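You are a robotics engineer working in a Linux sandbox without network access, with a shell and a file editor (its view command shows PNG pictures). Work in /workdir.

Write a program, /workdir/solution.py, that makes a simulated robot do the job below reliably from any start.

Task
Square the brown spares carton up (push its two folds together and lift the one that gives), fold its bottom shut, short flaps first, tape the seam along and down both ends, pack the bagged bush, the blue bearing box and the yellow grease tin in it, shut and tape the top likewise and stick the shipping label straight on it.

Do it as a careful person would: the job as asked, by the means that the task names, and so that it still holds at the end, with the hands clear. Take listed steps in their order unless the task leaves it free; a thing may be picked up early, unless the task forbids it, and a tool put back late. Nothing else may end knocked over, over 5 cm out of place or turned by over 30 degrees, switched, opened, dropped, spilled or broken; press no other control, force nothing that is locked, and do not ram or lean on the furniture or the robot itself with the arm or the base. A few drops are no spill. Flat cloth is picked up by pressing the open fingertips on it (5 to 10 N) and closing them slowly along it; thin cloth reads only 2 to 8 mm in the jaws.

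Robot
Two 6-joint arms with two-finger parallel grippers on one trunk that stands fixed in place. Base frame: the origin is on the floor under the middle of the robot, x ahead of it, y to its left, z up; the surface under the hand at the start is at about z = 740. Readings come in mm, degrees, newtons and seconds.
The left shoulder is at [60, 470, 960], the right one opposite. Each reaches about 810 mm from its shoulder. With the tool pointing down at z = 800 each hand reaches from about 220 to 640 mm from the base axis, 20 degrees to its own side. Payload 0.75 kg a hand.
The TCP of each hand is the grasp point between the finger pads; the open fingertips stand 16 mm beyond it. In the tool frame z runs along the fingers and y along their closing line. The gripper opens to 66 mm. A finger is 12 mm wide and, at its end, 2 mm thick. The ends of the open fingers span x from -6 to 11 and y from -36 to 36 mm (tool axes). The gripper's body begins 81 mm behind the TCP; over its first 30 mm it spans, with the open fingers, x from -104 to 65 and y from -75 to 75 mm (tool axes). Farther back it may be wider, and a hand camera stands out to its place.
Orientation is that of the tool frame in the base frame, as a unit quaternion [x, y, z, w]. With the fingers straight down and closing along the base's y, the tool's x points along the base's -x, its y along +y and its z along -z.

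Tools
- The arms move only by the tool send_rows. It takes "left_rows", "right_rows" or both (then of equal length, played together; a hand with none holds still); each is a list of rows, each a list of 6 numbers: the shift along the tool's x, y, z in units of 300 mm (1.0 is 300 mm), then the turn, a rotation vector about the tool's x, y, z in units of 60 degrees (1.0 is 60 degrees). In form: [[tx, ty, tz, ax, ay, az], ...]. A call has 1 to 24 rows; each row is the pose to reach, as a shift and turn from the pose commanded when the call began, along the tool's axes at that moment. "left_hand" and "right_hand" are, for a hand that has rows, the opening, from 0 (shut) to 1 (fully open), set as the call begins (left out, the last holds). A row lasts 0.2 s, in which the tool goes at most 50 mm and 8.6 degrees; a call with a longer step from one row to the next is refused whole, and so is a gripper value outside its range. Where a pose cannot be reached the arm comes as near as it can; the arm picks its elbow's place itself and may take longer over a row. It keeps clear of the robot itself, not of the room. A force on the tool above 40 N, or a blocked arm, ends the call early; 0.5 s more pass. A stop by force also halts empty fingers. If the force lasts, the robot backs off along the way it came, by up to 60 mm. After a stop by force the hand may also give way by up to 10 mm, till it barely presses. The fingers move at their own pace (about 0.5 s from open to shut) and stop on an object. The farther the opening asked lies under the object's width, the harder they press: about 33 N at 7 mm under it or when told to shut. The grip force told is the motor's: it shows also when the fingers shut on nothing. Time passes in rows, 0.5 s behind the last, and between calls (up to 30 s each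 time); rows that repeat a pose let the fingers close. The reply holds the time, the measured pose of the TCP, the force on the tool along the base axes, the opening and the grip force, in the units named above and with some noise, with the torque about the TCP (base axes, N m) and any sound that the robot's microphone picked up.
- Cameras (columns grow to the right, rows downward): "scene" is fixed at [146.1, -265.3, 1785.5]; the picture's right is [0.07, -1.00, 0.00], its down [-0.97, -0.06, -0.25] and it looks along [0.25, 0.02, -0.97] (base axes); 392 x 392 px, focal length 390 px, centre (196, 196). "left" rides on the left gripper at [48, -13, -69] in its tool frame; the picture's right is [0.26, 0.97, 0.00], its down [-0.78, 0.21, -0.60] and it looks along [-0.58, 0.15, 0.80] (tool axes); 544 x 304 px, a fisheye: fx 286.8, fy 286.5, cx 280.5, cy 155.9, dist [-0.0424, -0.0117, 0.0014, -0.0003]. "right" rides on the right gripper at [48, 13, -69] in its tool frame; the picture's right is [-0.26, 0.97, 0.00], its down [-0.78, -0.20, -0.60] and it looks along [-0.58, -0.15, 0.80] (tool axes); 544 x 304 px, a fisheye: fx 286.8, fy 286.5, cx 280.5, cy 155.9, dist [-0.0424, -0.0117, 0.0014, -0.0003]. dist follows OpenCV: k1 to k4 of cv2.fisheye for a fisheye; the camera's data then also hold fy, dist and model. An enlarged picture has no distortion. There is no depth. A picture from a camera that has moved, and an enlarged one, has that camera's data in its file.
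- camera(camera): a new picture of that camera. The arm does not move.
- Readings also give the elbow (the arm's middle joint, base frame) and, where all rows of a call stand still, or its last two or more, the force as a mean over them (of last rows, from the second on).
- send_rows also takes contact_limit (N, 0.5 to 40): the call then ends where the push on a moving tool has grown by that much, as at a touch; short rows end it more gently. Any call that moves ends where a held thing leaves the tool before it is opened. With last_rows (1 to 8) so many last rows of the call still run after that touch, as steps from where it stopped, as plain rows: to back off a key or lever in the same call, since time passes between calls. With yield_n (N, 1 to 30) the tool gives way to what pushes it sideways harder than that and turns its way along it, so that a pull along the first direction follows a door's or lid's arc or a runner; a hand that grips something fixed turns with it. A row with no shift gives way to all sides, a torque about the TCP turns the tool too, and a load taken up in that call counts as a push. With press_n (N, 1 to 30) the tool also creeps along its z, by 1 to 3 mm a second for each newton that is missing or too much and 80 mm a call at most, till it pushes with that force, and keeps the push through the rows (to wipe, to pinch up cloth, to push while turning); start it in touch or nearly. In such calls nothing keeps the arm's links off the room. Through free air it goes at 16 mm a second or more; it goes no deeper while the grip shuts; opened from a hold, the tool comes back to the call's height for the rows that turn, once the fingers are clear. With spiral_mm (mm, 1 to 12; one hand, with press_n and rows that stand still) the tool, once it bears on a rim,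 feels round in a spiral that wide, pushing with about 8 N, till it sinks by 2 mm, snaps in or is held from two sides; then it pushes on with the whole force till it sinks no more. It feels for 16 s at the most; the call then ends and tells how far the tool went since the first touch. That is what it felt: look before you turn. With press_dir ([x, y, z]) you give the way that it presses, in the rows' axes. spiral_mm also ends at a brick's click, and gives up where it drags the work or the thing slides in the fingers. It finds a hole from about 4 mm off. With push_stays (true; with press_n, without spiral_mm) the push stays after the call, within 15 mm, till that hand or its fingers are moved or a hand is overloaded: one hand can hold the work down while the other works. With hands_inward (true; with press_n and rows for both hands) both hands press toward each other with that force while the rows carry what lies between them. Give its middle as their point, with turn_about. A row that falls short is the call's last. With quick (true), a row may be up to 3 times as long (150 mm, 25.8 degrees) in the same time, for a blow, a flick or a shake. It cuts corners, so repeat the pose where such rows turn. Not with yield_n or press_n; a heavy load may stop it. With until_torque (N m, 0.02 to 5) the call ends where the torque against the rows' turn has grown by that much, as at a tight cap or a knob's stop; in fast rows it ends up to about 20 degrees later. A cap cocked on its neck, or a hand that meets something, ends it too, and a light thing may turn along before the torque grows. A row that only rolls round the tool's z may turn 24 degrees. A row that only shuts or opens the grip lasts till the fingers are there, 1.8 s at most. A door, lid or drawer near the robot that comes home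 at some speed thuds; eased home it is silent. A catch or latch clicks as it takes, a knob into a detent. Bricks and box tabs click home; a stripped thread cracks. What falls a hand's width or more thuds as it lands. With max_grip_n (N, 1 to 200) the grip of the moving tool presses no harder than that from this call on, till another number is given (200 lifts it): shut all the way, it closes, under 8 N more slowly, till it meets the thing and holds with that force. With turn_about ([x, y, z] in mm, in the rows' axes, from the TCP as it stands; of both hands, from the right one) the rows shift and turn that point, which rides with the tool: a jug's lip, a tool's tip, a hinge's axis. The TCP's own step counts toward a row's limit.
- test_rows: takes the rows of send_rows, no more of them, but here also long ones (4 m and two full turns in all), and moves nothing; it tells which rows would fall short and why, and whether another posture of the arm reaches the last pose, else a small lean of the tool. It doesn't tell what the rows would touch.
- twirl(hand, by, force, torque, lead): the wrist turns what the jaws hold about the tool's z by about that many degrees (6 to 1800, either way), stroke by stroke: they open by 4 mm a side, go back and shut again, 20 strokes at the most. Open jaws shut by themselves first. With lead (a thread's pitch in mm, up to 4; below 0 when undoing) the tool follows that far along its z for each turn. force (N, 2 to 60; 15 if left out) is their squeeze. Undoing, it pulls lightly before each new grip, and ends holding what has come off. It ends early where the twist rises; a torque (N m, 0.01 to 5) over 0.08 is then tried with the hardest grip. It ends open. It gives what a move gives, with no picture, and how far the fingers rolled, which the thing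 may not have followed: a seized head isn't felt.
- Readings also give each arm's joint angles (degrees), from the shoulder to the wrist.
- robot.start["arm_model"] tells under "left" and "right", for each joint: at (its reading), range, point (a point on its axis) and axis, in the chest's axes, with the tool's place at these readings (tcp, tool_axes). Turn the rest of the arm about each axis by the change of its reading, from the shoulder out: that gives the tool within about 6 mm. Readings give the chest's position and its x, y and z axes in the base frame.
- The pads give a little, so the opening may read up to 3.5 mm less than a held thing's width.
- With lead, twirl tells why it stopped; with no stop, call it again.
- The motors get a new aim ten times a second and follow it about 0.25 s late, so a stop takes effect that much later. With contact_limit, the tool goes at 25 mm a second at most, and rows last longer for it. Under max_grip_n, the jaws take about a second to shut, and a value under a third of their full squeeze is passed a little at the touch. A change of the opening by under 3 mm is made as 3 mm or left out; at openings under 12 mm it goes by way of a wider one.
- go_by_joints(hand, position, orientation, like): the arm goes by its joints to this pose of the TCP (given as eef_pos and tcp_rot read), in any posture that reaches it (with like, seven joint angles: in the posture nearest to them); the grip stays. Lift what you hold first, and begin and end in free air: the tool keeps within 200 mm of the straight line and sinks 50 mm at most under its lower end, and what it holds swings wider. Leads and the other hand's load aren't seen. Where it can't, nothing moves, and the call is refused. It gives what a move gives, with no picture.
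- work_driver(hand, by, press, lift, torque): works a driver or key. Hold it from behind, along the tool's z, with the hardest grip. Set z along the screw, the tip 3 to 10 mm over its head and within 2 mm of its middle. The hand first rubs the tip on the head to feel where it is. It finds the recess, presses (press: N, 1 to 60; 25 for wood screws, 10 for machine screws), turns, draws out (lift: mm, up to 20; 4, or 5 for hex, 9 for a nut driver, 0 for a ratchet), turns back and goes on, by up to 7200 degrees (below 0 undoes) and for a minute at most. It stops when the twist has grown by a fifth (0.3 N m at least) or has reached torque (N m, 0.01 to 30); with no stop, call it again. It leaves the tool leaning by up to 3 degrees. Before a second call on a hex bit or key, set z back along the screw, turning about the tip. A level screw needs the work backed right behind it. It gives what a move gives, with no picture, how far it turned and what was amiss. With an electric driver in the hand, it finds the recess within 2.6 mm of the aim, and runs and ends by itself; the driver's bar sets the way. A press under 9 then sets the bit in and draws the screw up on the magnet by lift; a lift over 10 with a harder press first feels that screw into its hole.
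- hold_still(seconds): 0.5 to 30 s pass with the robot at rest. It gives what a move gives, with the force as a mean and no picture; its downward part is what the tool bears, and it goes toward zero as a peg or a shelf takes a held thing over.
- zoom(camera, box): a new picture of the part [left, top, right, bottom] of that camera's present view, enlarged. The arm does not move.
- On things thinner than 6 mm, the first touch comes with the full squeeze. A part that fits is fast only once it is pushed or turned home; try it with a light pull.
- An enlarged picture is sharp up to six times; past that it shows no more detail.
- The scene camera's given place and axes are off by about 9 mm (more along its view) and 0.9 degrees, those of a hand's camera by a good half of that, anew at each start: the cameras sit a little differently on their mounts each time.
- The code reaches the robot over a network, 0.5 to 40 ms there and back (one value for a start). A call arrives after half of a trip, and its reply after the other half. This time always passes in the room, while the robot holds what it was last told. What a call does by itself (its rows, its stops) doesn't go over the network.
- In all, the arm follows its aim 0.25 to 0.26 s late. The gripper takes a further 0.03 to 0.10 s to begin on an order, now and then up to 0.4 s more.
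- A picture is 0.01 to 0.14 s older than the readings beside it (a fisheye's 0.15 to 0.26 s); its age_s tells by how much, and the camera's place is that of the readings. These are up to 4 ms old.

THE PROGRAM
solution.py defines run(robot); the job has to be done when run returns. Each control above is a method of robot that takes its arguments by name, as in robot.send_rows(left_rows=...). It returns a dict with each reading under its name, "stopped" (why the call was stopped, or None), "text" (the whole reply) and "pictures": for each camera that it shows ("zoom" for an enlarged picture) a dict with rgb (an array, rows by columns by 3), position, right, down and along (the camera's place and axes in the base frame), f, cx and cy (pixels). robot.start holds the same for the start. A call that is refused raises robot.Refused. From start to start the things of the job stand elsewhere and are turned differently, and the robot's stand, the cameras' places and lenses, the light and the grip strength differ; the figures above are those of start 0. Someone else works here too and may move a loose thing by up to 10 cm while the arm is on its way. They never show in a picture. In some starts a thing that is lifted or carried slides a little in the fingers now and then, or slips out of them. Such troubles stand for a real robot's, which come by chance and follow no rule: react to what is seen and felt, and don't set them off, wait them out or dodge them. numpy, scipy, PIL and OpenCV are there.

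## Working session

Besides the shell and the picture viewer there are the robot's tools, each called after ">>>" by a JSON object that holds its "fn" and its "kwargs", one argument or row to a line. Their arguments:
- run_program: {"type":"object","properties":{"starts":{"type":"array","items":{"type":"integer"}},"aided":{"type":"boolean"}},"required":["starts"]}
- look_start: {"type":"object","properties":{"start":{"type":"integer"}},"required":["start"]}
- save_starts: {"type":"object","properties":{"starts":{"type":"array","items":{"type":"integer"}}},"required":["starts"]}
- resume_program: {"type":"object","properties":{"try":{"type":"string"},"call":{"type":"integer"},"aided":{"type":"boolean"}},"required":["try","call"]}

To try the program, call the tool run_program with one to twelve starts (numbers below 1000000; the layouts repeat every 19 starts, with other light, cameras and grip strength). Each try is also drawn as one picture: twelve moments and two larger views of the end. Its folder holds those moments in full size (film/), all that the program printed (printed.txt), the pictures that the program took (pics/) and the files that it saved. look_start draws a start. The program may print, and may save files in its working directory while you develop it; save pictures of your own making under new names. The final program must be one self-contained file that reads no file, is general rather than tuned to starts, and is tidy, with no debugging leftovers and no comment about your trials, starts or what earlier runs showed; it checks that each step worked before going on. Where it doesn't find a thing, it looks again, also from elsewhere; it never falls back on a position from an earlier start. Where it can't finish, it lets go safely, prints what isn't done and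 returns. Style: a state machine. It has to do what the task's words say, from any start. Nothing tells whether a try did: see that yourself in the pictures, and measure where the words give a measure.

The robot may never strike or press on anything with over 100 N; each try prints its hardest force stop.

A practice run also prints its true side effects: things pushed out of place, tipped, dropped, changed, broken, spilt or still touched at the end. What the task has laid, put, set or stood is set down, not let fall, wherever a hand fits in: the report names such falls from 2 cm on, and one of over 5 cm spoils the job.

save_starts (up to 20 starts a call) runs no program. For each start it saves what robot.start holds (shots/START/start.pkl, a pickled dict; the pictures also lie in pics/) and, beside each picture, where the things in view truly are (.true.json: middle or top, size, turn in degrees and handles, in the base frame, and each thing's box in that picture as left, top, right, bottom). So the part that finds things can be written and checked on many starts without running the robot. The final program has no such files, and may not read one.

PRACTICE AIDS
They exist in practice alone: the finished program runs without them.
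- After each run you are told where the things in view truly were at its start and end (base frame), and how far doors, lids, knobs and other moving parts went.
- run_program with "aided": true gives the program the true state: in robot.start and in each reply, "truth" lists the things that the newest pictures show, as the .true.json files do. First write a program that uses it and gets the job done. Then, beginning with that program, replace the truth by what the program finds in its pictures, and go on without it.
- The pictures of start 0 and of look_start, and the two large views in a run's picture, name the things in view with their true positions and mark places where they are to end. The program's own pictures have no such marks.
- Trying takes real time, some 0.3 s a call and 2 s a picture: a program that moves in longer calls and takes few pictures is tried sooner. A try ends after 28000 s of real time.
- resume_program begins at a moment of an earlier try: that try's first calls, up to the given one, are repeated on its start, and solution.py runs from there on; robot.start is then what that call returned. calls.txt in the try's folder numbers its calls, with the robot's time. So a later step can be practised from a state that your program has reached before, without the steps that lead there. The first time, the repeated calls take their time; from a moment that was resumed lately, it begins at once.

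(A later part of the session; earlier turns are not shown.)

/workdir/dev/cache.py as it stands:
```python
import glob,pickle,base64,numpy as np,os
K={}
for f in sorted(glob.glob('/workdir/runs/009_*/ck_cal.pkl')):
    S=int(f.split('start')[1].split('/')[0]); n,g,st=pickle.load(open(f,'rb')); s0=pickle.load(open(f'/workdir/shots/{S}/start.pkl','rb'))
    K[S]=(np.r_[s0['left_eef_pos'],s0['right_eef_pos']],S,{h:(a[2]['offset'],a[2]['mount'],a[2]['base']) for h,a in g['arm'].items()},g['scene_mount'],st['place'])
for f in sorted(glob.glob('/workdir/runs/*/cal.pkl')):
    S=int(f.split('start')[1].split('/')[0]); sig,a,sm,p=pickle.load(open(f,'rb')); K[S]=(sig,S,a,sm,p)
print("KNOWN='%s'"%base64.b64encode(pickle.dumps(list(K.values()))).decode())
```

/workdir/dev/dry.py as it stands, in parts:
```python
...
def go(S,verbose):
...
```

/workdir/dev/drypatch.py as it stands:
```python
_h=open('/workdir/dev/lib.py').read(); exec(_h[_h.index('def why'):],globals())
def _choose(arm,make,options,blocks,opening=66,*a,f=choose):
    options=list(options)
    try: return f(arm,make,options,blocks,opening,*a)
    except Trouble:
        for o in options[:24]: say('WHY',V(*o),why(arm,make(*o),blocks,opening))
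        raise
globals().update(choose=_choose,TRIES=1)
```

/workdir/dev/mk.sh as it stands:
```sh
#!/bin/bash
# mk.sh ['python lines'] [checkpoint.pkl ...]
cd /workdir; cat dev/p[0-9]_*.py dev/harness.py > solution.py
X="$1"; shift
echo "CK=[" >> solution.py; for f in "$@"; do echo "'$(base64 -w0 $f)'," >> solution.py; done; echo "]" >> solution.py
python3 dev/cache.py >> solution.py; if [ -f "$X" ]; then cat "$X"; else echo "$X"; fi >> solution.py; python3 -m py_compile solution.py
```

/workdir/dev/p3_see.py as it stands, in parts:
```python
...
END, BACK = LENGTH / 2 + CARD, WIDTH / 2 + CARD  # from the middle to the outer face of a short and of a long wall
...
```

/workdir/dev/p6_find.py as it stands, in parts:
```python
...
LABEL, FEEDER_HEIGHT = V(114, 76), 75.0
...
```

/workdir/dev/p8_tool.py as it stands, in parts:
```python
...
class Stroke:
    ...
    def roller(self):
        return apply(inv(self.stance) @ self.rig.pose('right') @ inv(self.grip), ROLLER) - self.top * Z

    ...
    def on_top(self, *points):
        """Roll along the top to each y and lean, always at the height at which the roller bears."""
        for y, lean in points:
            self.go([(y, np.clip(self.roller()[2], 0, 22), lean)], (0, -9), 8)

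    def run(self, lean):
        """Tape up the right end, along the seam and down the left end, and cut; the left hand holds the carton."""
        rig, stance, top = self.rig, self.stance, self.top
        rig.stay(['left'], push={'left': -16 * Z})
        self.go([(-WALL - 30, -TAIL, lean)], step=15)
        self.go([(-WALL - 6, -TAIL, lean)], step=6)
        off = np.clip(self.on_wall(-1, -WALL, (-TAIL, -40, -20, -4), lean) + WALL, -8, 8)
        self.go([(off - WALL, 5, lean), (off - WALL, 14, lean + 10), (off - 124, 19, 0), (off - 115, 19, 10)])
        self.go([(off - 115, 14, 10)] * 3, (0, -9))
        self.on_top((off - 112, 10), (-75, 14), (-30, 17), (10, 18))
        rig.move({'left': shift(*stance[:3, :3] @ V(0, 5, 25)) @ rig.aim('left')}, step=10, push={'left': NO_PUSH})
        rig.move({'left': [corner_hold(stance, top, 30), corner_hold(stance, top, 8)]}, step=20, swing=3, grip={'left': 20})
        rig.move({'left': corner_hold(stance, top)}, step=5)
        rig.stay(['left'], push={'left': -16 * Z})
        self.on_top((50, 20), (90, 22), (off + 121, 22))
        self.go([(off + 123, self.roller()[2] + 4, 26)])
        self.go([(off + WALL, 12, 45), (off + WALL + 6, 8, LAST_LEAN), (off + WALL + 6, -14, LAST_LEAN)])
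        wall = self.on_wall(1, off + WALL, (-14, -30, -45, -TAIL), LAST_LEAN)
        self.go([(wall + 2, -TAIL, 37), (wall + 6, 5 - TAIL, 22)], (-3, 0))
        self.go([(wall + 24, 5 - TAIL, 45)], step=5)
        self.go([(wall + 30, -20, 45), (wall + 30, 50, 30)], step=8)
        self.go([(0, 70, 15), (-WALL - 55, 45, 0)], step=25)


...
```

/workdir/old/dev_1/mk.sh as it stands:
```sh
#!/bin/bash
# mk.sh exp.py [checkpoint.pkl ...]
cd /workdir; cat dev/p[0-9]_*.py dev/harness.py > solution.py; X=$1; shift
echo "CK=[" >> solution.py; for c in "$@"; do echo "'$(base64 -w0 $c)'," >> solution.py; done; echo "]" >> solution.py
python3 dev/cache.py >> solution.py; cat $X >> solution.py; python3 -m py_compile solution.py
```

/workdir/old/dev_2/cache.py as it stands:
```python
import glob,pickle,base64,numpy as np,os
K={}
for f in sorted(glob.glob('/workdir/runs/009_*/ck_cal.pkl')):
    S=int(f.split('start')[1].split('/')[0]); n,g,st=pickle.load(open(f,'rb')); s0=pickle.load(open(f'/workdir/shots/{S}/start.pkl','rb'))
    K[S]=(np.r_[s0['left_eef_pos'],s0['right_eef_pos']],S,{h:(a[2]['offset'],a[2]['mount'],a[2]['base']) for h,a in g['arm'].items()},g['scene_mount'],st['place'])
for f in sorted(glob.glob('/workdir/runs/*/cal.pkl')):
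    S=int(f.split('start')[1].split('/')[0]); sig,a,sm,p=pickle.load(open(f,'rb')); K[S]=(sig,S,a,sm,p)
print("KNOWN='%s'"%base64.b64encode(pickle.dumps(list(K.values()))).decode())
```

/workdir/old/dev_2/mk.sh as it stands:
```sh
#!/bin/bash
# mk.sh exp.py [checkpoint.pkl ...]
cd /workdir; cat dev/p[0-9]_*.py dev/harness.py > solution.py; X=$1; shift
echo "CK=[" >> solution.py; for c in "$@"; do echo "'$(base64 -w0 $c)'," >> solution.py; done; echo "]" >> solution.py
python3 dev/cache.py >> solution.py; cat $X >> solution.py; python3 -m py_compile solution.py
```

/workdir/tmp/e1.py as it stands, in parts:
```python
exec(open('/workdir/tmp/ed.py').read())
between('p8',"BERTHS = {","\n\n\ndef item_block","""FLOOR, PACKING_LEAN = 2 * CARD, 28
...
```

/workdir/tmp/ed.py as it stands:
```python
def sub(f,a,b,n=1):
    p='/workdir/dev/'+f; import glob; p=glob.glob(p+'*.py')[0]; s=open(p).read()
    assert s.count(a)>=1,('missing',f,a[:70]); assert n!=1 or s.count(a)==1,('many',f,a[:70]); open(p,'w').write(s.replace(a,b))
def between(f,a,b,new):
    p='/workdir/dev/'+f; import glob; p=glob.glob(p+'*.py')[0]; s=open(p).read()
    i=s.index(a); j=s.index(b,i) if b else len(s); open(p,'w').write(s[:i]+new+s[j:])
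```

View /workdir/tmp/a.png

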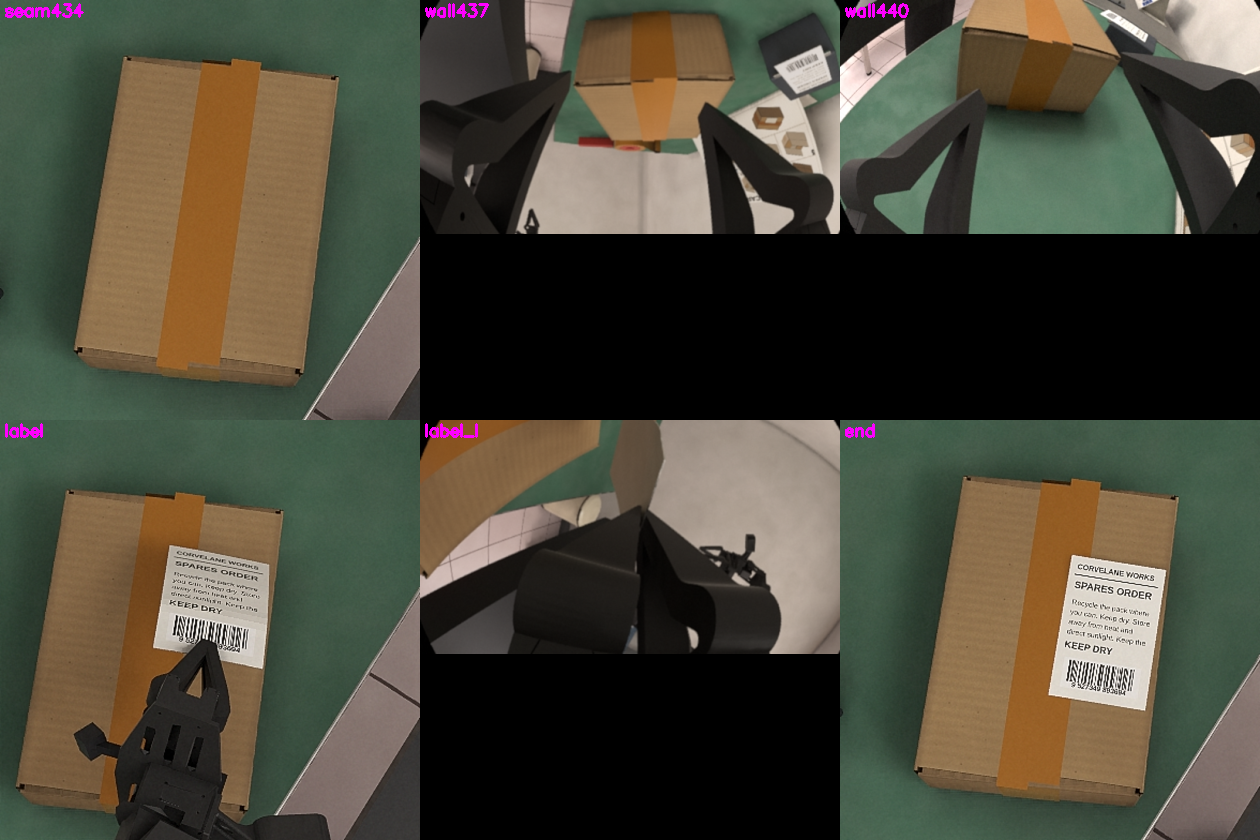

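```bash
cd /workdir; cat > tmp/e.py <<'E'
exec(open('/workdir/tmp/ed.py').read())
sub('p8',"(off - 124, 19, 0), (off - 115, 19, 10)])","(off - 124, 19, 0), (off - 108, 19, 10)])")
sub('p8',"self.go([(off - 115, 14, 10)] * 3, (0, -9))","self.go([(off - 108, 14, 10)] * 3, (0, -9))")
sub('p8',"self.on_top((off - 112, 10), (-75, 14), (-30, 17), (10, 18))","self.on_top((-75, 14), (-30, 17), (10, 18))")
sub('p8',"(90, 22), (off + 121, 22))","(90, 22), (off + 129, 22))")
sub('p8',"self.go([(off + 123, self.roller()[2] + 4, 26)])","self.go([(off + 129, 14, 26)])")
sub('p8',"np.clip(self.roller()[2], 0, 22)","np.clip(self.roller()[2], 2, 22)")
E
python3 tmp/e.py; cat dev/dry.py; (timeout 560 python3 dev/dry.py all > tmp/dry.txt 2>&1); cut -c1-260 tmp/dry.txt
```

```text
# dry.py start[,start..] [v] : solution.py against a kinematic mock and a make-believe world
import sys,pickle,os,numpy as np,json
os.environ['OMP_NUM_THREADS']='1'
def go(S,verbose):
    os.makedirs(f'/workdir/tmp/dry{S}',exist_ok=True); os.chdir(f'/workdir/tmp/dry{S}')
    ns={'__name__':'x'}; exec(compile(open('/workdir/solution.py').read(),'solution.py','exec'),ns); globals().update({k:v for k,v in ns.items() if k!='__name__'})
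    st=pickle.load(open(f'/workdir/shots/{S}/start.pkl','rb')); T=pickle.load(open('/workdir/dev/layouts.pkl','rb'))[S]
    c=T['brown spares carton']; W=dict(place=V(*c['centre'][:2],c['yaw']+90))
    def rel(n,d,yaw): return T.get(n) or dict(centre=[W['place'][0]+d[0],W['place'][1]+d[1]],yaw=yaw)
    g=rel('red tape gun',(29,-421),10); W['gun']=level(*g['centre'][:2],GUN_LEVEL,g['yaw'])@shift(38,10)
    l=T['shipping label']; Lb=level(*l['centre'],l['yaw']+90)
    lf=rel('carton leaflet',(389,-105),-90); LF=level(*lf['centre'][:2],TABLE,lf['yaw']+90)
    for n in ITEMS: W[n]=level(*T[n]['centre'][:2],TABLE,wrap(T[n]['yaw'],90)*(n==BOX))
    class Mock:
        class Refused(Exception): pass
        def __init__(s): s.start=st; s.t=0; s.q={h:np.delete(V(*st[h+'_joint angles']),2) for h in HANDS}; s.n=0; s.w={h:66 for h in HANDS}
        def rep(s,**k):
            r={'t':s.t,'stopped':None,'text':'','pictures':dict(st['pictures'],zoom=st['pictures']['scene'])}; s.n+=1
            for h in HANDS:
                r[h+'_joint angles']=np.insert(s.q[h]+sag(s.q[h]),2,0).tolist(); r[h+'_force']=[0,0,0]; r[h+'_torque']=[0,0,0]; r[h+'_grip_width']=s.w[h]; r[h+'_eef_pos']=forward(h,s.q[h])[:3,3]
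            return r
        def send_rows(s,**k):
            for h in HANDS:
                if h+'_hand' in k: s.w[h]=66*k[h+'_hand']
                if h+'_rows' in k:
                    T0=forward(h,s.q[h]); n=len(k[h+'_rows'])
                    for r in k[h+'_rows']:
                        qs=inverse(h,T0@small(V(*r)*np.repeat([300,60],3)))
                        q=min(qs,key=lambda q:np.abs(q-s.q[h]).sum())
                        if np.abs(q-s.q[h]).max()>25: ns['say']('BIG STEP',s.n,h,s.q[h].round(),q.round())
                        s.q[h]=q
            s.t+=0.2*n+0.5; return s.rep()
        def go_by_joints(s,hand,like,**k): s.q[hand]=np.delete(V(*like),2); s.t+=2.5; return s.rep()
        def __getattr__(s,k): return lambda **kw:s.rep()
    J=ns['Job']; ex=ns['expect']
    def expect(c,t):
        if any(w in t for w in('reach','clear way','no room','suits','no way')): ex(c,t)
    def drag(rig,place,goal,blocks,f=ns['drag_flat']): f(rig,place,goal,blocks); W['place']=goal+V(2,-2,0.5)
    def carry(s,hand,name,target,plan,f=J.carry): f(s,hand,name,target,plan); W[name]=target
    def release_gun(rig,gun,grip=GRIP,f=ns['release_gun']): f(rig,gun,grip); W['gun']=gun
    def pop(rig,flat,f=ns['pop_open']):
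        with suppress(Trouble): f(rig,flat)
        return flat@shift(y=8)
    def crease(rig,stance,*a,f=ns['crease_short_flap']): f(rig,stance,*a); W['drift']=level(4,-2,0,2.5)
    def stance(v,guess,top,folds): return guess@W.pop('drift',np.eye(4))
    def table(views):
        return V([W['edge'],-900],[W['edge']+650,-900],[W['edge']+650,max(280,*[W[n][1,3]+50 for n in ITEMS])],[W['edge'],max(280,*[W[n][1,3]+50 for n in ITEMS])])
    W['edge']=W['place'][0]-190
    ns.update(expect=expect,drag_flat=drag,release_gun=release_gun,pop_open=pop,crease_short_flap=crease,PICS=False,CACHE=False,CK=[],calibrate=lambda *a:None,find_table=table,flat_carton=lambda v:W['place'],
        find_leaflet=lambda v,l:[apply(LF,V(-96,y,0))[:2] for y in range(-180,181,60)],find_gun=lambda v,t:W['gun'],find_item=lambda v,n,*a,**k:W[n],gun_in_hand=lambda v,t,g:g,
        find_label=lambda v,f,a,b:Lb if abs(f[2,3]-815)<1 else f,find_tube=lambda v,p,a:V(*p,85),find_stance=stance,taped=lambda *a:1,save=lambda *a:None)
    J.carry=carry; ns['Stroke'].felt=lambda s,side:5.2
    exec(open('/workdir/dev/drypatch.py').read(),ns,dict(W=W))
    m=Mock(); ns['run'](m); ns['LOG'].close(); L=open('log.txt').read().splitlines()
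    keys=('ASTRAY','CHOSE left Job.take','WHY','TROUBLE','END','PLAN','ASIDE','BIG','STANCE plan','Trace','  File','NUDGE')
    return '\n'.join(['---- %d'%S]+[l[:200] for l in L if (verbose and not l.startswith('#')) or l.startswith(keys) or 'Error' in l])
if __name__=='__main__':
    from multiprocessing import Pool
    import io,contextlib
    Ss=list(range(19)) if sys.argv[1]=='all' else [int(s) for s in sys.argv[1].split(',')]
    sys.stdout.flush(); out=sys.stdout; sys.stdout=open(os.devnull,'w')
    with Pool(2,maxtasksperchild=1) as p:
        for r in p.starmap(go,[(S,len(sys.argv)>2) for S in Ss],1): print(r,file=out,flush=True)
---- 0
STANCE plan [ 355. -185.] 29 20
PLAN [ 386. -213.   11.] -> [ 386. -213.   11.] 45 room, cost (7, 150)
ASIDE blue bearing box left [350. 136.] [300.  60.]
ASIDE yellow grease tin left [474. 160.] [300.  60.]
CHOSE left Job.take_label.make [ -1. -36.  49.  42.] 224 [ 61.  34.  80. -41.  39. 156.]
END t 743 calls 454 [] {}
---- 1
STANCE plan [ 365. -215.] 31 44
PLAN [ 407. -162.  -21.] -> [ 345. -235.    0.] 45 room, cost (20, 202)
WHY [  0.  75.  30. -65.   1.] room -24(b6@3/11) jolt 14@5 marg 3(q2@7) q5 42 q3 36 | room -24(b6@3/11) jolt 173@6 marg -1(q4@6) q5 42 q3 36
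WHY [  0.  75.  30. -65.  -1.] room -6(b6@4/11) jolt 346@6 marg -0(q6@10) q5 41 q3 40 | room -6(b6@4/11) jolt 353@6 marg -3(q4@10) q5 41 q3 40
WHY [  0.  75.  42. -65.   1.] room -37(b6@3/11) jolt 28@6 marg 10(q2@3) q5 19 q3 57 | room -37(b6@3/11) jolt 159@6 marg 8(q4@6) q5 19 q3 57
WHY [  0.  75.  42. -65.  -1.] room -37(b6@3/11) jolt 157@6 marg 1(q4@10) q5 17 q3 59 | room -37(b6@3/11) jolt 157@6 marg 3(q6@10) q5 17 q3 59
WHY [  0.  75.  54. -65.   1.] room -43(b6@2/11) jolt 67@6 marg 11(q2@3) q5 3 q3 66 | room -43(b6@2/11) jolt 67@6 marg 11(q2@3) q5 3 q3 66
WHY [  0.  75.  54. -65.  -1.] room -53(b6@3/11) jolt 87@6 marg 10(q2@3) q5 4 q3 67 | room -53(b6@3/11) jolt 87@6 marg 10(q2@3) q5 4 q3 67
WHY [  0.  25.  30. -65.   1.] reach@0
WHY [  0.  25.  30. -65.  -1.] reach@0
WHY [  0.  25.  42. -65.   1.] room 10(b6@3/11) jolt 19@5 marg -5(q2@7) q5 30 q3 27 | room 10(b6@3/11) jolt 169@6 marg -5(q2@7) q5 30 q3 27
WHY [  0.  25.  42. -65.  -1.] room -37(b6@3/11) jolt 342@6 marg -3(q2@7) q5 29 q3 32 | room -37(b6@3/11) jolt 348@6 marg -3(q2@7) q5 29 q3 32
WHY [  0.  25.  54. -65.   1.] room 0(b6@3/11) jolt 59@6 marg 2(q2@7) q5 7 q3 49 | room 0(b6@3/11) jolt 127@6 marg 2(q2@7) q5 7 q3 49
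WHY [  0.  25.  54. -65.  -1.] room -44(b6@3/11) jolt 118@6 marg 3(q2@7) q5 6 q3 51 | room -44(b6@3/11) jolt 118@6 marg 3(q2@7) q5 6 q3 51
WHY [-70.  75.  30. -65.   1.] room -5(b6@3/12) jolt 14@5 marg 10(q2@8) q5 31 q3 51 | room -5(b6@3/12) jolt 172@6 marg 1(q4@6) q5 31 q3 51
WHY [-70.  75.  30. -65.  -1.] room -7(b6@3/12) jolt 346@6 marg -1(q6@7) q5 30 q3 53 | room -7(b6@3/12) jolt 352@6 marg -3(q4@7) q5 30 q3 53
WHY [-70.  75.  42. -65.   1.] room -19(b6@3/12) jolt 37@6 marg 15(q2@8) q5 11 q3 68 | room -19(b6@3/12) jolt 149@6 marg 15(q2@8) q5 11 q3 68
WHY [-70.  75.  42. -65.  -1.] room -20(b6@3/12) jolt 145@6 marg 4(q4@7) q5 10 q3 70 | room -20(b6@3/12) jolt 145@6 marg 5(q6@7) q5 10 q3 70
WHY [-70.  75.  54. -65.   1.] room -29(b6@3/12) jolt 146@6 marg 16(q2@8) q5 9 q3 78 | room -29(b6@3/12) jolt 46@7 marg 16(q2@8) q5 9 q3 78
WHY [-70.  75.  54. -65.  -1.] room -30(b6@3/12) jolt 149@6 marg 5(q6@7) q5 10 q3 79 | room -30(b6@3/12) jolt 149@6 marg 7(q4@7) q5 10 q3 79
WHY [-70.  25.  30. -65.   1.] reach@7/11 | reach@7/11
WHY [-70.  25.  30. -65.  -1.] reach@7/11 | reach@7/11
WHY [-70.  25.  42. -65.   1.] room -10(b1@7/11) jolt 28@4 marg 3(q2@7) q5 18 q3 44 | room -10(b1@7/11) jolt 159@5 marg 3(q2@7) q5 18 q3 44
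WHY [-70.  25.  42. -65.  -1.] room -14(b1@7/11) jolt 157@5 marg -0(q4@6) q5 17 q3 47 | room -14(b1@7/11) jolt 157@5 marg 1(q6@6) q5 17 q3 47
WHY [-70.  25.  54. -65.   1.] room -21(b1@7/11) jolt 54@5 marg 7(q2@7) q5 2 q3 59 | room -21(b1@7/11) jolt 54@5 marg 7(q2@7) q5 2 q3 59
WHY [-70.  25.  54. -65.  -1.] room -22(b1@7/11) jolt 84@5 marg 7(q2@7) q5 3 q3 60 | room -22(b1@7/11) jolt 84@5 marg 7(q2@7) q5 3 q3 60
TROUBLE make_room the left arm finds no clear way to do it | expect:113 < expect:37 < choose:662 < _choose:4 < drag_flat:1156 < drag:38 < make_room:1960
END t 11 calls 25 ['square the carton', 'shut and tape its bottom', 'pack the bagged bush', 'pack the blue bearing box', 'pack the yellow grease tin', 'shut and tape its top', 'stick the label on'] {'
---- 2
STANCE plan [ 350. -205.] 27 31
PLAN [ 354. -200.   -9.] -> [ 330. -205.    0.] 90 room, cost (19, 182)
NUDGE [ 389.9 -624.7] -7 -> [ 420. -620.] 10
STANCE plan [ 350. -205.] 27 31
PLAN [ 354. -200.   -9.] -> [ 330. -205.    0.] 90 room, cost (19, 182)
STANCE plan [ 350. -205.] 27 31
PLAN [ 332.  -207.     0.5] -> [ 332.  -207.     0.5] 45 room, cost (10, 139)
ASIDE blue bearing box left [318.   8.] [284.  -4.]
STANCE plan [ 350. -205.] 27 31
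PLAN [ 332.  -207.     0.5] -> [ 332.  -207.     0.5] 45 room, cost (10, 139)
ASIDE blue bearing box right [284.  -4.] [284.  28.]
STANCE plan [ 350. -205.] 27 31
PLAN [ 332.  -207.     0.5] -> [ 332.  -207.     0.5] 45 room, cost (10, 127)
ASIDE yellow grease tin left [414. 170.] [316.  44.]
NUDGE [ 420. -620.] 10 -> [ 389.9 -624.7] -7
CHOSE left Job.take_label.make [  1.   0.  37. -42.] 63 [ 73.  34.  89. -64.  56.  18.]
END t 829 calls 518 [] {}
---- 3
STANCE plan [ 385. -185.] 31 34
PLAN [420. -95.   0.] -> [420. -95.   0.] 90 room, cost (32, 79)
ASIDE bagged bush left [327. 292.] [300.  44.]
ASIDE blue bearing box left [441. 125.] [300.  44.]
ASIDE yellow grease tin left [447. 219.] [300.  44.]
CHOSE left Job.take_label.make [  1.   0.  25. -42.] 56 [ 59.  29. 108. -94.  51.  41.]
END t 773 calls 473 [] {}
---- 4
STANCE plan [ 355. -185.] 29 32
PLAN [ 344. -136.   10.] -> [ 344. -136.   10.] 135 room, cost (18, 144)
ASIDE bagged bush left [350. 161.] [300.  60.]
ASIDE blue bearing box left [393. 317.] [300.  60.]
ASIDE yellow grease tin left [508. 260.] [300.  60.]
CHOSE left Job.take_label.make [  1.   0.  25. -42.] 56 [  63.   19.  127. -111.   47.   55.]
END t 765 calls 473 [] {}
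---- 5
STANCE plan [ 385. -185.] 31 32
PLAN [ 420. -195.    0.] -> [ 360. -205.    0.] 0 room, cost (24, 126)
STANCE plan [ 385. -185.] 31 32
PLAN [ 362.  -207.     0.5] -> [ 362.  -207.     0.5] 0 room, cost (24, 67)
ASIDE bagged bush left [473. 161.] [268. 172.]
ASIDE blue bearing box left [450.  46.] [268. 140.]
CHOSE left Job.take_label.make [  1.   0.  37. -42.] 58 [ 62.  39.  79. -63.  52.   9.]
END t 766 calls 468 [] {}
---- 6
STANCE plan [ 355. -185.] 29 20
PLAN [ 370. -195.    0.] -> [ 370. -195.    0.] 45 room, cost (15, 117)
ASIDE bagged bush left [402.   0.] [396.  60.]
STANCE plan [ 355. -185.] 29 20
PLAN [ 370. -195.    0.] -> [ 370. -195.    0.] 45 room, cost (15, 105)
ASIDE blue bearing box left [260.  67.] [284.  44.]
ASIDE yellow grease tin left [333. 157.] [300.  60.]
CHOSE left Job.take_label.make [  1.   0.  37. -42.] 59 [ 68.  35.  86. -64.  55.  15.]
END t 769 calls 474 [] {}
---- 7
STANCE plan [ 385. -185.] 31 32
PLAN [ 420. -145.    0.] -> [ 420. -145.    0.] 90 room, cost (32, 96)
ASIDE bagged bush left [479.  24.] [300.  44.]
STANCE plan [ 385. -185.] 31 32
PLAN [ 420. -145.    0.] -> [ 420. -145.    0.] 90 room, cost (32, 84)
ASIDE yellow grease tin left [444. 146.] [300.  44.]
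CHOSE left Job.take_label.make [  1.   0.  37. -42.] 59 [ 59.  32.  92. -69.  48.  15.]
END t 745 calls 455 [] {}
---- 8
STANCE plan [ 355. -185.] 29 20
PLAN [ 355. -274.   13.] -> [ 360. -235.   10.] 45 room, cost (15, 208)
ASIDE bagged bush left [329.   3.] [284.  44.]
STANCE plan [ 355. -185.] 29 20
PLAN [ 355. -274.   13.] -> [ 360. -235.   10.] 45 room, cost (15, 196)
ASIDE blue bearing box right [396. -95.] [380.  76.]
STANCE plan [ 355. -185.] 29 20
PLAN [ 355. -274.   13.] -> [ 360. -235.   10.] 45 room, cost (15, 184)
STANCE plan [ 355. -185.] 29 20
PLAN [ 362.  -237.    10.5] -> [ 362.  -237.    10.5] 45 room, cost (15, 128)
CHOSE left Job.take_label.make [  1.   0.  37. -42.] 59 [ 69.  34.  89. -67.  50.  14.]
END t 760 calls 470 [] {}
---- 9
STANCE plan [ 355. -185.] 29 20
PLAN [ 329. -169.    5.] -> [ 345. -190.    5.] 90 room, cost (23, 153)
STANCE plan [ 355. -185.] 29 20
PLAN [ 347.  -192.     5.5] -> [ 347.  -192.     5.5] 90 room, cost (24, 102)
ASIDE blue bearing box left [235.  46.] [300.  60.]
ASIDE yellow grease tin left [375. 186.] [300.  60.]
CHOSE left Job.take_label.make [  1.   0.  49. -42.] 76 [ 66.  43.  64. -43.  70.   4.]
END t 754 calls 466 [] {}
---- 10
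STANCE plan [ 400. -180.] 32 88
PLAN [ 470. -245.    0.] -> [ 405. -205.    0.] 0 room, cost (25, 139)
ASIDE bagged bush left [431.  41.] [332.  60.]
STANCE plan [ 400. -180.] 32 88
PLAN [ 470. -245.    0.] -> [ 405. -205.    0.] 0 room, cost (25, 127)
STANCE plan [ 400. -180.] 32 88
PLAN [ 407.  -207.     0.5] -> [ 405.  -205.     0.5] 0 room, cost (26, 103)
STANCE plan [ 400. -180.] 32 88
PLAN [ 407. -207.    1.] -> [ 405. -205.    1.] 0 room, cost (27, 103)
STANCE plan [ 400. -180.] 32 88
PLAN [ 407.  -207.     1.5] -> [ 407.  -207.     1.5] 0 room, cost (27, 63)
ASIDE blue bearing box left [551. 107.] [332.  60.]
ASIDE yellow grease tin left [454. 125.] [332.  60.]
CHOSE left Job.take_label.make [ -1. -36.  49. -42.] 155 [ 50.  42.  66. -17.  32. 115.]
END t 819 calls 512 [] {}
---- 11
STANCE plan [ 400. -180.] 32 62
PLAN [ 453. -194.    1.] -> [ 390. -175.    1.] 0 room, cost (25, 120)
STANCE plan [ 400. -180.] 32 62
PLAN [ 392.  -177.     1.5] -> [ 392.  -177.     1.5] 0 room, cost (25, 59)
ASIDE bagged bush left [462.  65.] [412.  92.]
ASIDE yellow grease tin left [328. 162.] [316.  44.]
CHOSE left Job.take_label.make [ -1. -36.  49.  42.] 182 [ 55.  45.  61. -34.  45. 146.]
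END t 786 calls 472 [] {}
---- 12
STANCE plan [ 325. -215.] 21 110
TROUBLE make_room there is no room to square the carton | expect:113 < expect:37 < plan_squaring:1138 < make_room:1947
END t 13 calls 25 ['square the carton', 'shut and tape its bottom', 'pack the bagged bush', 'pack the blue bearing box', 'pack the yellow grease tin', 'shut and tape its top', 'stick the label on'] {'
---- 13
STANCE plan [ 355. -185.] 29 20
PLAN [ 370. -145.    0.] -> [ 370. -145.    0.] 90 room, cost (32, 86)
ASIDE blue bearing box left [284. 238.] [364.  76.]
ASIDE yellow grease tin left [261.  49.] [300.  60.]
CHOSE left Job.take_label.make [  1.   0.  25. -42.] 53 [ 68.  32. 102. -85.  57.  38.]
END t 746 calls 455 [] {}
---- 14
STANCE plan [ 355. -185.] 29 23
PLAN [ 402. -238.   -9.] -> [ 375. -190.   -9.] 45 room, cost (15, 171)
ASIDE blue bearing box right [340.  -8.] [300.  60.]
STANCE plan [ 355. -185.] 29 23
PLAN [ 402. -238.   -9.] -> [ 375. -190.   -9.] 45 room, cost (15, 159)
STANCE plan [ 355. -185.] 29 23
PLAN [ 377.  -192.    -8.5] -> [ 377.  -192.    -8.5] 45 room, cost (15, 100)
ASIDE yellow grease tin left [468. 214.] [300.  60.]
CHOSE left Job.take_label.make [ -1.   0.  25. -42.] 50 [ 62.  34.  98.  83. -44.  35.]
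END t 752 calls 466 [] {}
---- 15
STANCE plan [ 355. -185.] 29 41
PLAN [320. -45.   0.] -> [320. -45.   0.] 45 room, cost (9, 132)
NUDGE [ 384.7 -449.6] 10 -> [ 440. -560.] 10
STANCE plan [ 355. -185.] 29 20
PLAN [320. -45.   0.] -> [320. -45.   0.] 45 room, cost (9, 132)
ASIDE yellow grease tin left [337. 143.] [268. 204.]
STANCE plan [ 355. -185.] 29 20
PLAN [320. -45.   0.] -> [320. -45.   0.] 45 room, cost (9, 120)
ASIDE bagged bush left [311. 337.] [300.  60.]
ASIDE blue bearing box left [373. 262.] [300.  60.]
ASIDE yellow grease tin left [268. 204.] [300.  60.]
NUDGE [ 440. -560.] 10 -> [ 384.7 -449.6] 10
CHOSE left Job.take_label.make [  1.   0.  25. -42.] 57 [ 70.  18. 129. -92.  58.  53.]
END t 835 calls 521 [] {}
---- 16
STANCE plan [ 355. -185.] 29 20
PLAN [ 390. -258.    3.] -> [ 375. -220.    3.] 45 room, cost (43, 144)
ASIDE bagged bush right [390. -87.] [300.  60.]
STANCE plan [ 355. -185.] 29 20
PLAN [ 390. -258.    3.] -> [ 375. -220.    3.] 45 room, cost (43, 132)
ASIDE yellow grease tin right [299. -51.] [268. 156.]
STANCE plan [ 355. -185.] 29 20
PLAN [ 390. -258.    3.] -> [ 375. -220.    3.] 0 room, cost (43, 121)
STANCE plan [ 355. -185.] 29 20
PLAN [ 377.  -222.     3.5] -> [ 377.  -222.     3.5] 0 room, cost (42, 68)
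CHOSE left Job.take_label.make [ -1. -36.  49. -42.] 146 [50. 44. 63. -6. 32. 99.]
END t 764 calls 470 [] {}
---- 17
STANCE plan [ 370. -185.] 30 29
PLAN [ 406. -205.    9.] -> [ 375. -205.    9.] 0 room, cost (25, 143)
ASIDE bagged bush right [307. -25.] [284.  76.]
STANCE plan [ 370. -185.] 30 29
PLAN [ 406. -205.    9.] -> [ 375. -205.    9.] 0 room, cost (25, 131)
STANCE plan [ 370. -185.] 30 29
PLAN [ 377.  -207.     9.5] -> [ 377.  -207.     9.5] 0 room, cost (24, 85)
ASIDE blue bearing box left [303. 199.] [284.  44.]
CHOSE left Job.take_label.make [ -1. -36.  49.  42.] 177 [ 54.  41.  68. -19.  32. 118.]
END t 765 calls 468 [] {}
---- 18
STANCE plan [ 355. -185.] 29 21
PLAN [ 380. -111.   10.] -> [ 380. -111.   10.] 90 room, cost (34, 111)
ASIDE bagged bush left [367.  85.] [332.  92.]
STANCE plan [ 355. -185.] 29 21
PLAN [ 380. -111.   10.] -> [ 380. -111.   10.] 90 room, cost (34, 111)
ASIDE bagged bush left [332.  92.] [380.  92.]
STANCE plan [ 355. -185.] 29 21
PLAN [ 380. -111.   10.] -> [ 380. -111.   10.] 90 room, cost (34, 99)
ASIDE blue bearing box left [273. 157.] [300.  60.]
ASIDE yellow grease tin left [394. 191.] [300.  60.]
CHOSE left Job.take_label.make [ -1.   0.  25. -42.] 52 [ 39.  17. 131.  16. -34.  81.]
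END t 803 calls 494 [] {}
```

```bash
cd /workdir; cat > dev/rep.sh <<'E'
#!/bin/bash
# rep.sh run : short report of each start of a run
for d in /workdir/runs/$1_*; do echo "--- $(basename $d)"; grep -E "^(TROUBLE|END|TAPE|LABEL|ASTRAY|NUDGE|Traceback|[A-Za-z]*Error|  STOP|  SOUND)" $d/log.txt | grep -v "held thing left the tool; the c" | cut -c1-${2:-190}; done
E
chmod +x dev/rep.sh; dev/mk.sh 'CACHE=False'
```

```text
(no output)
```

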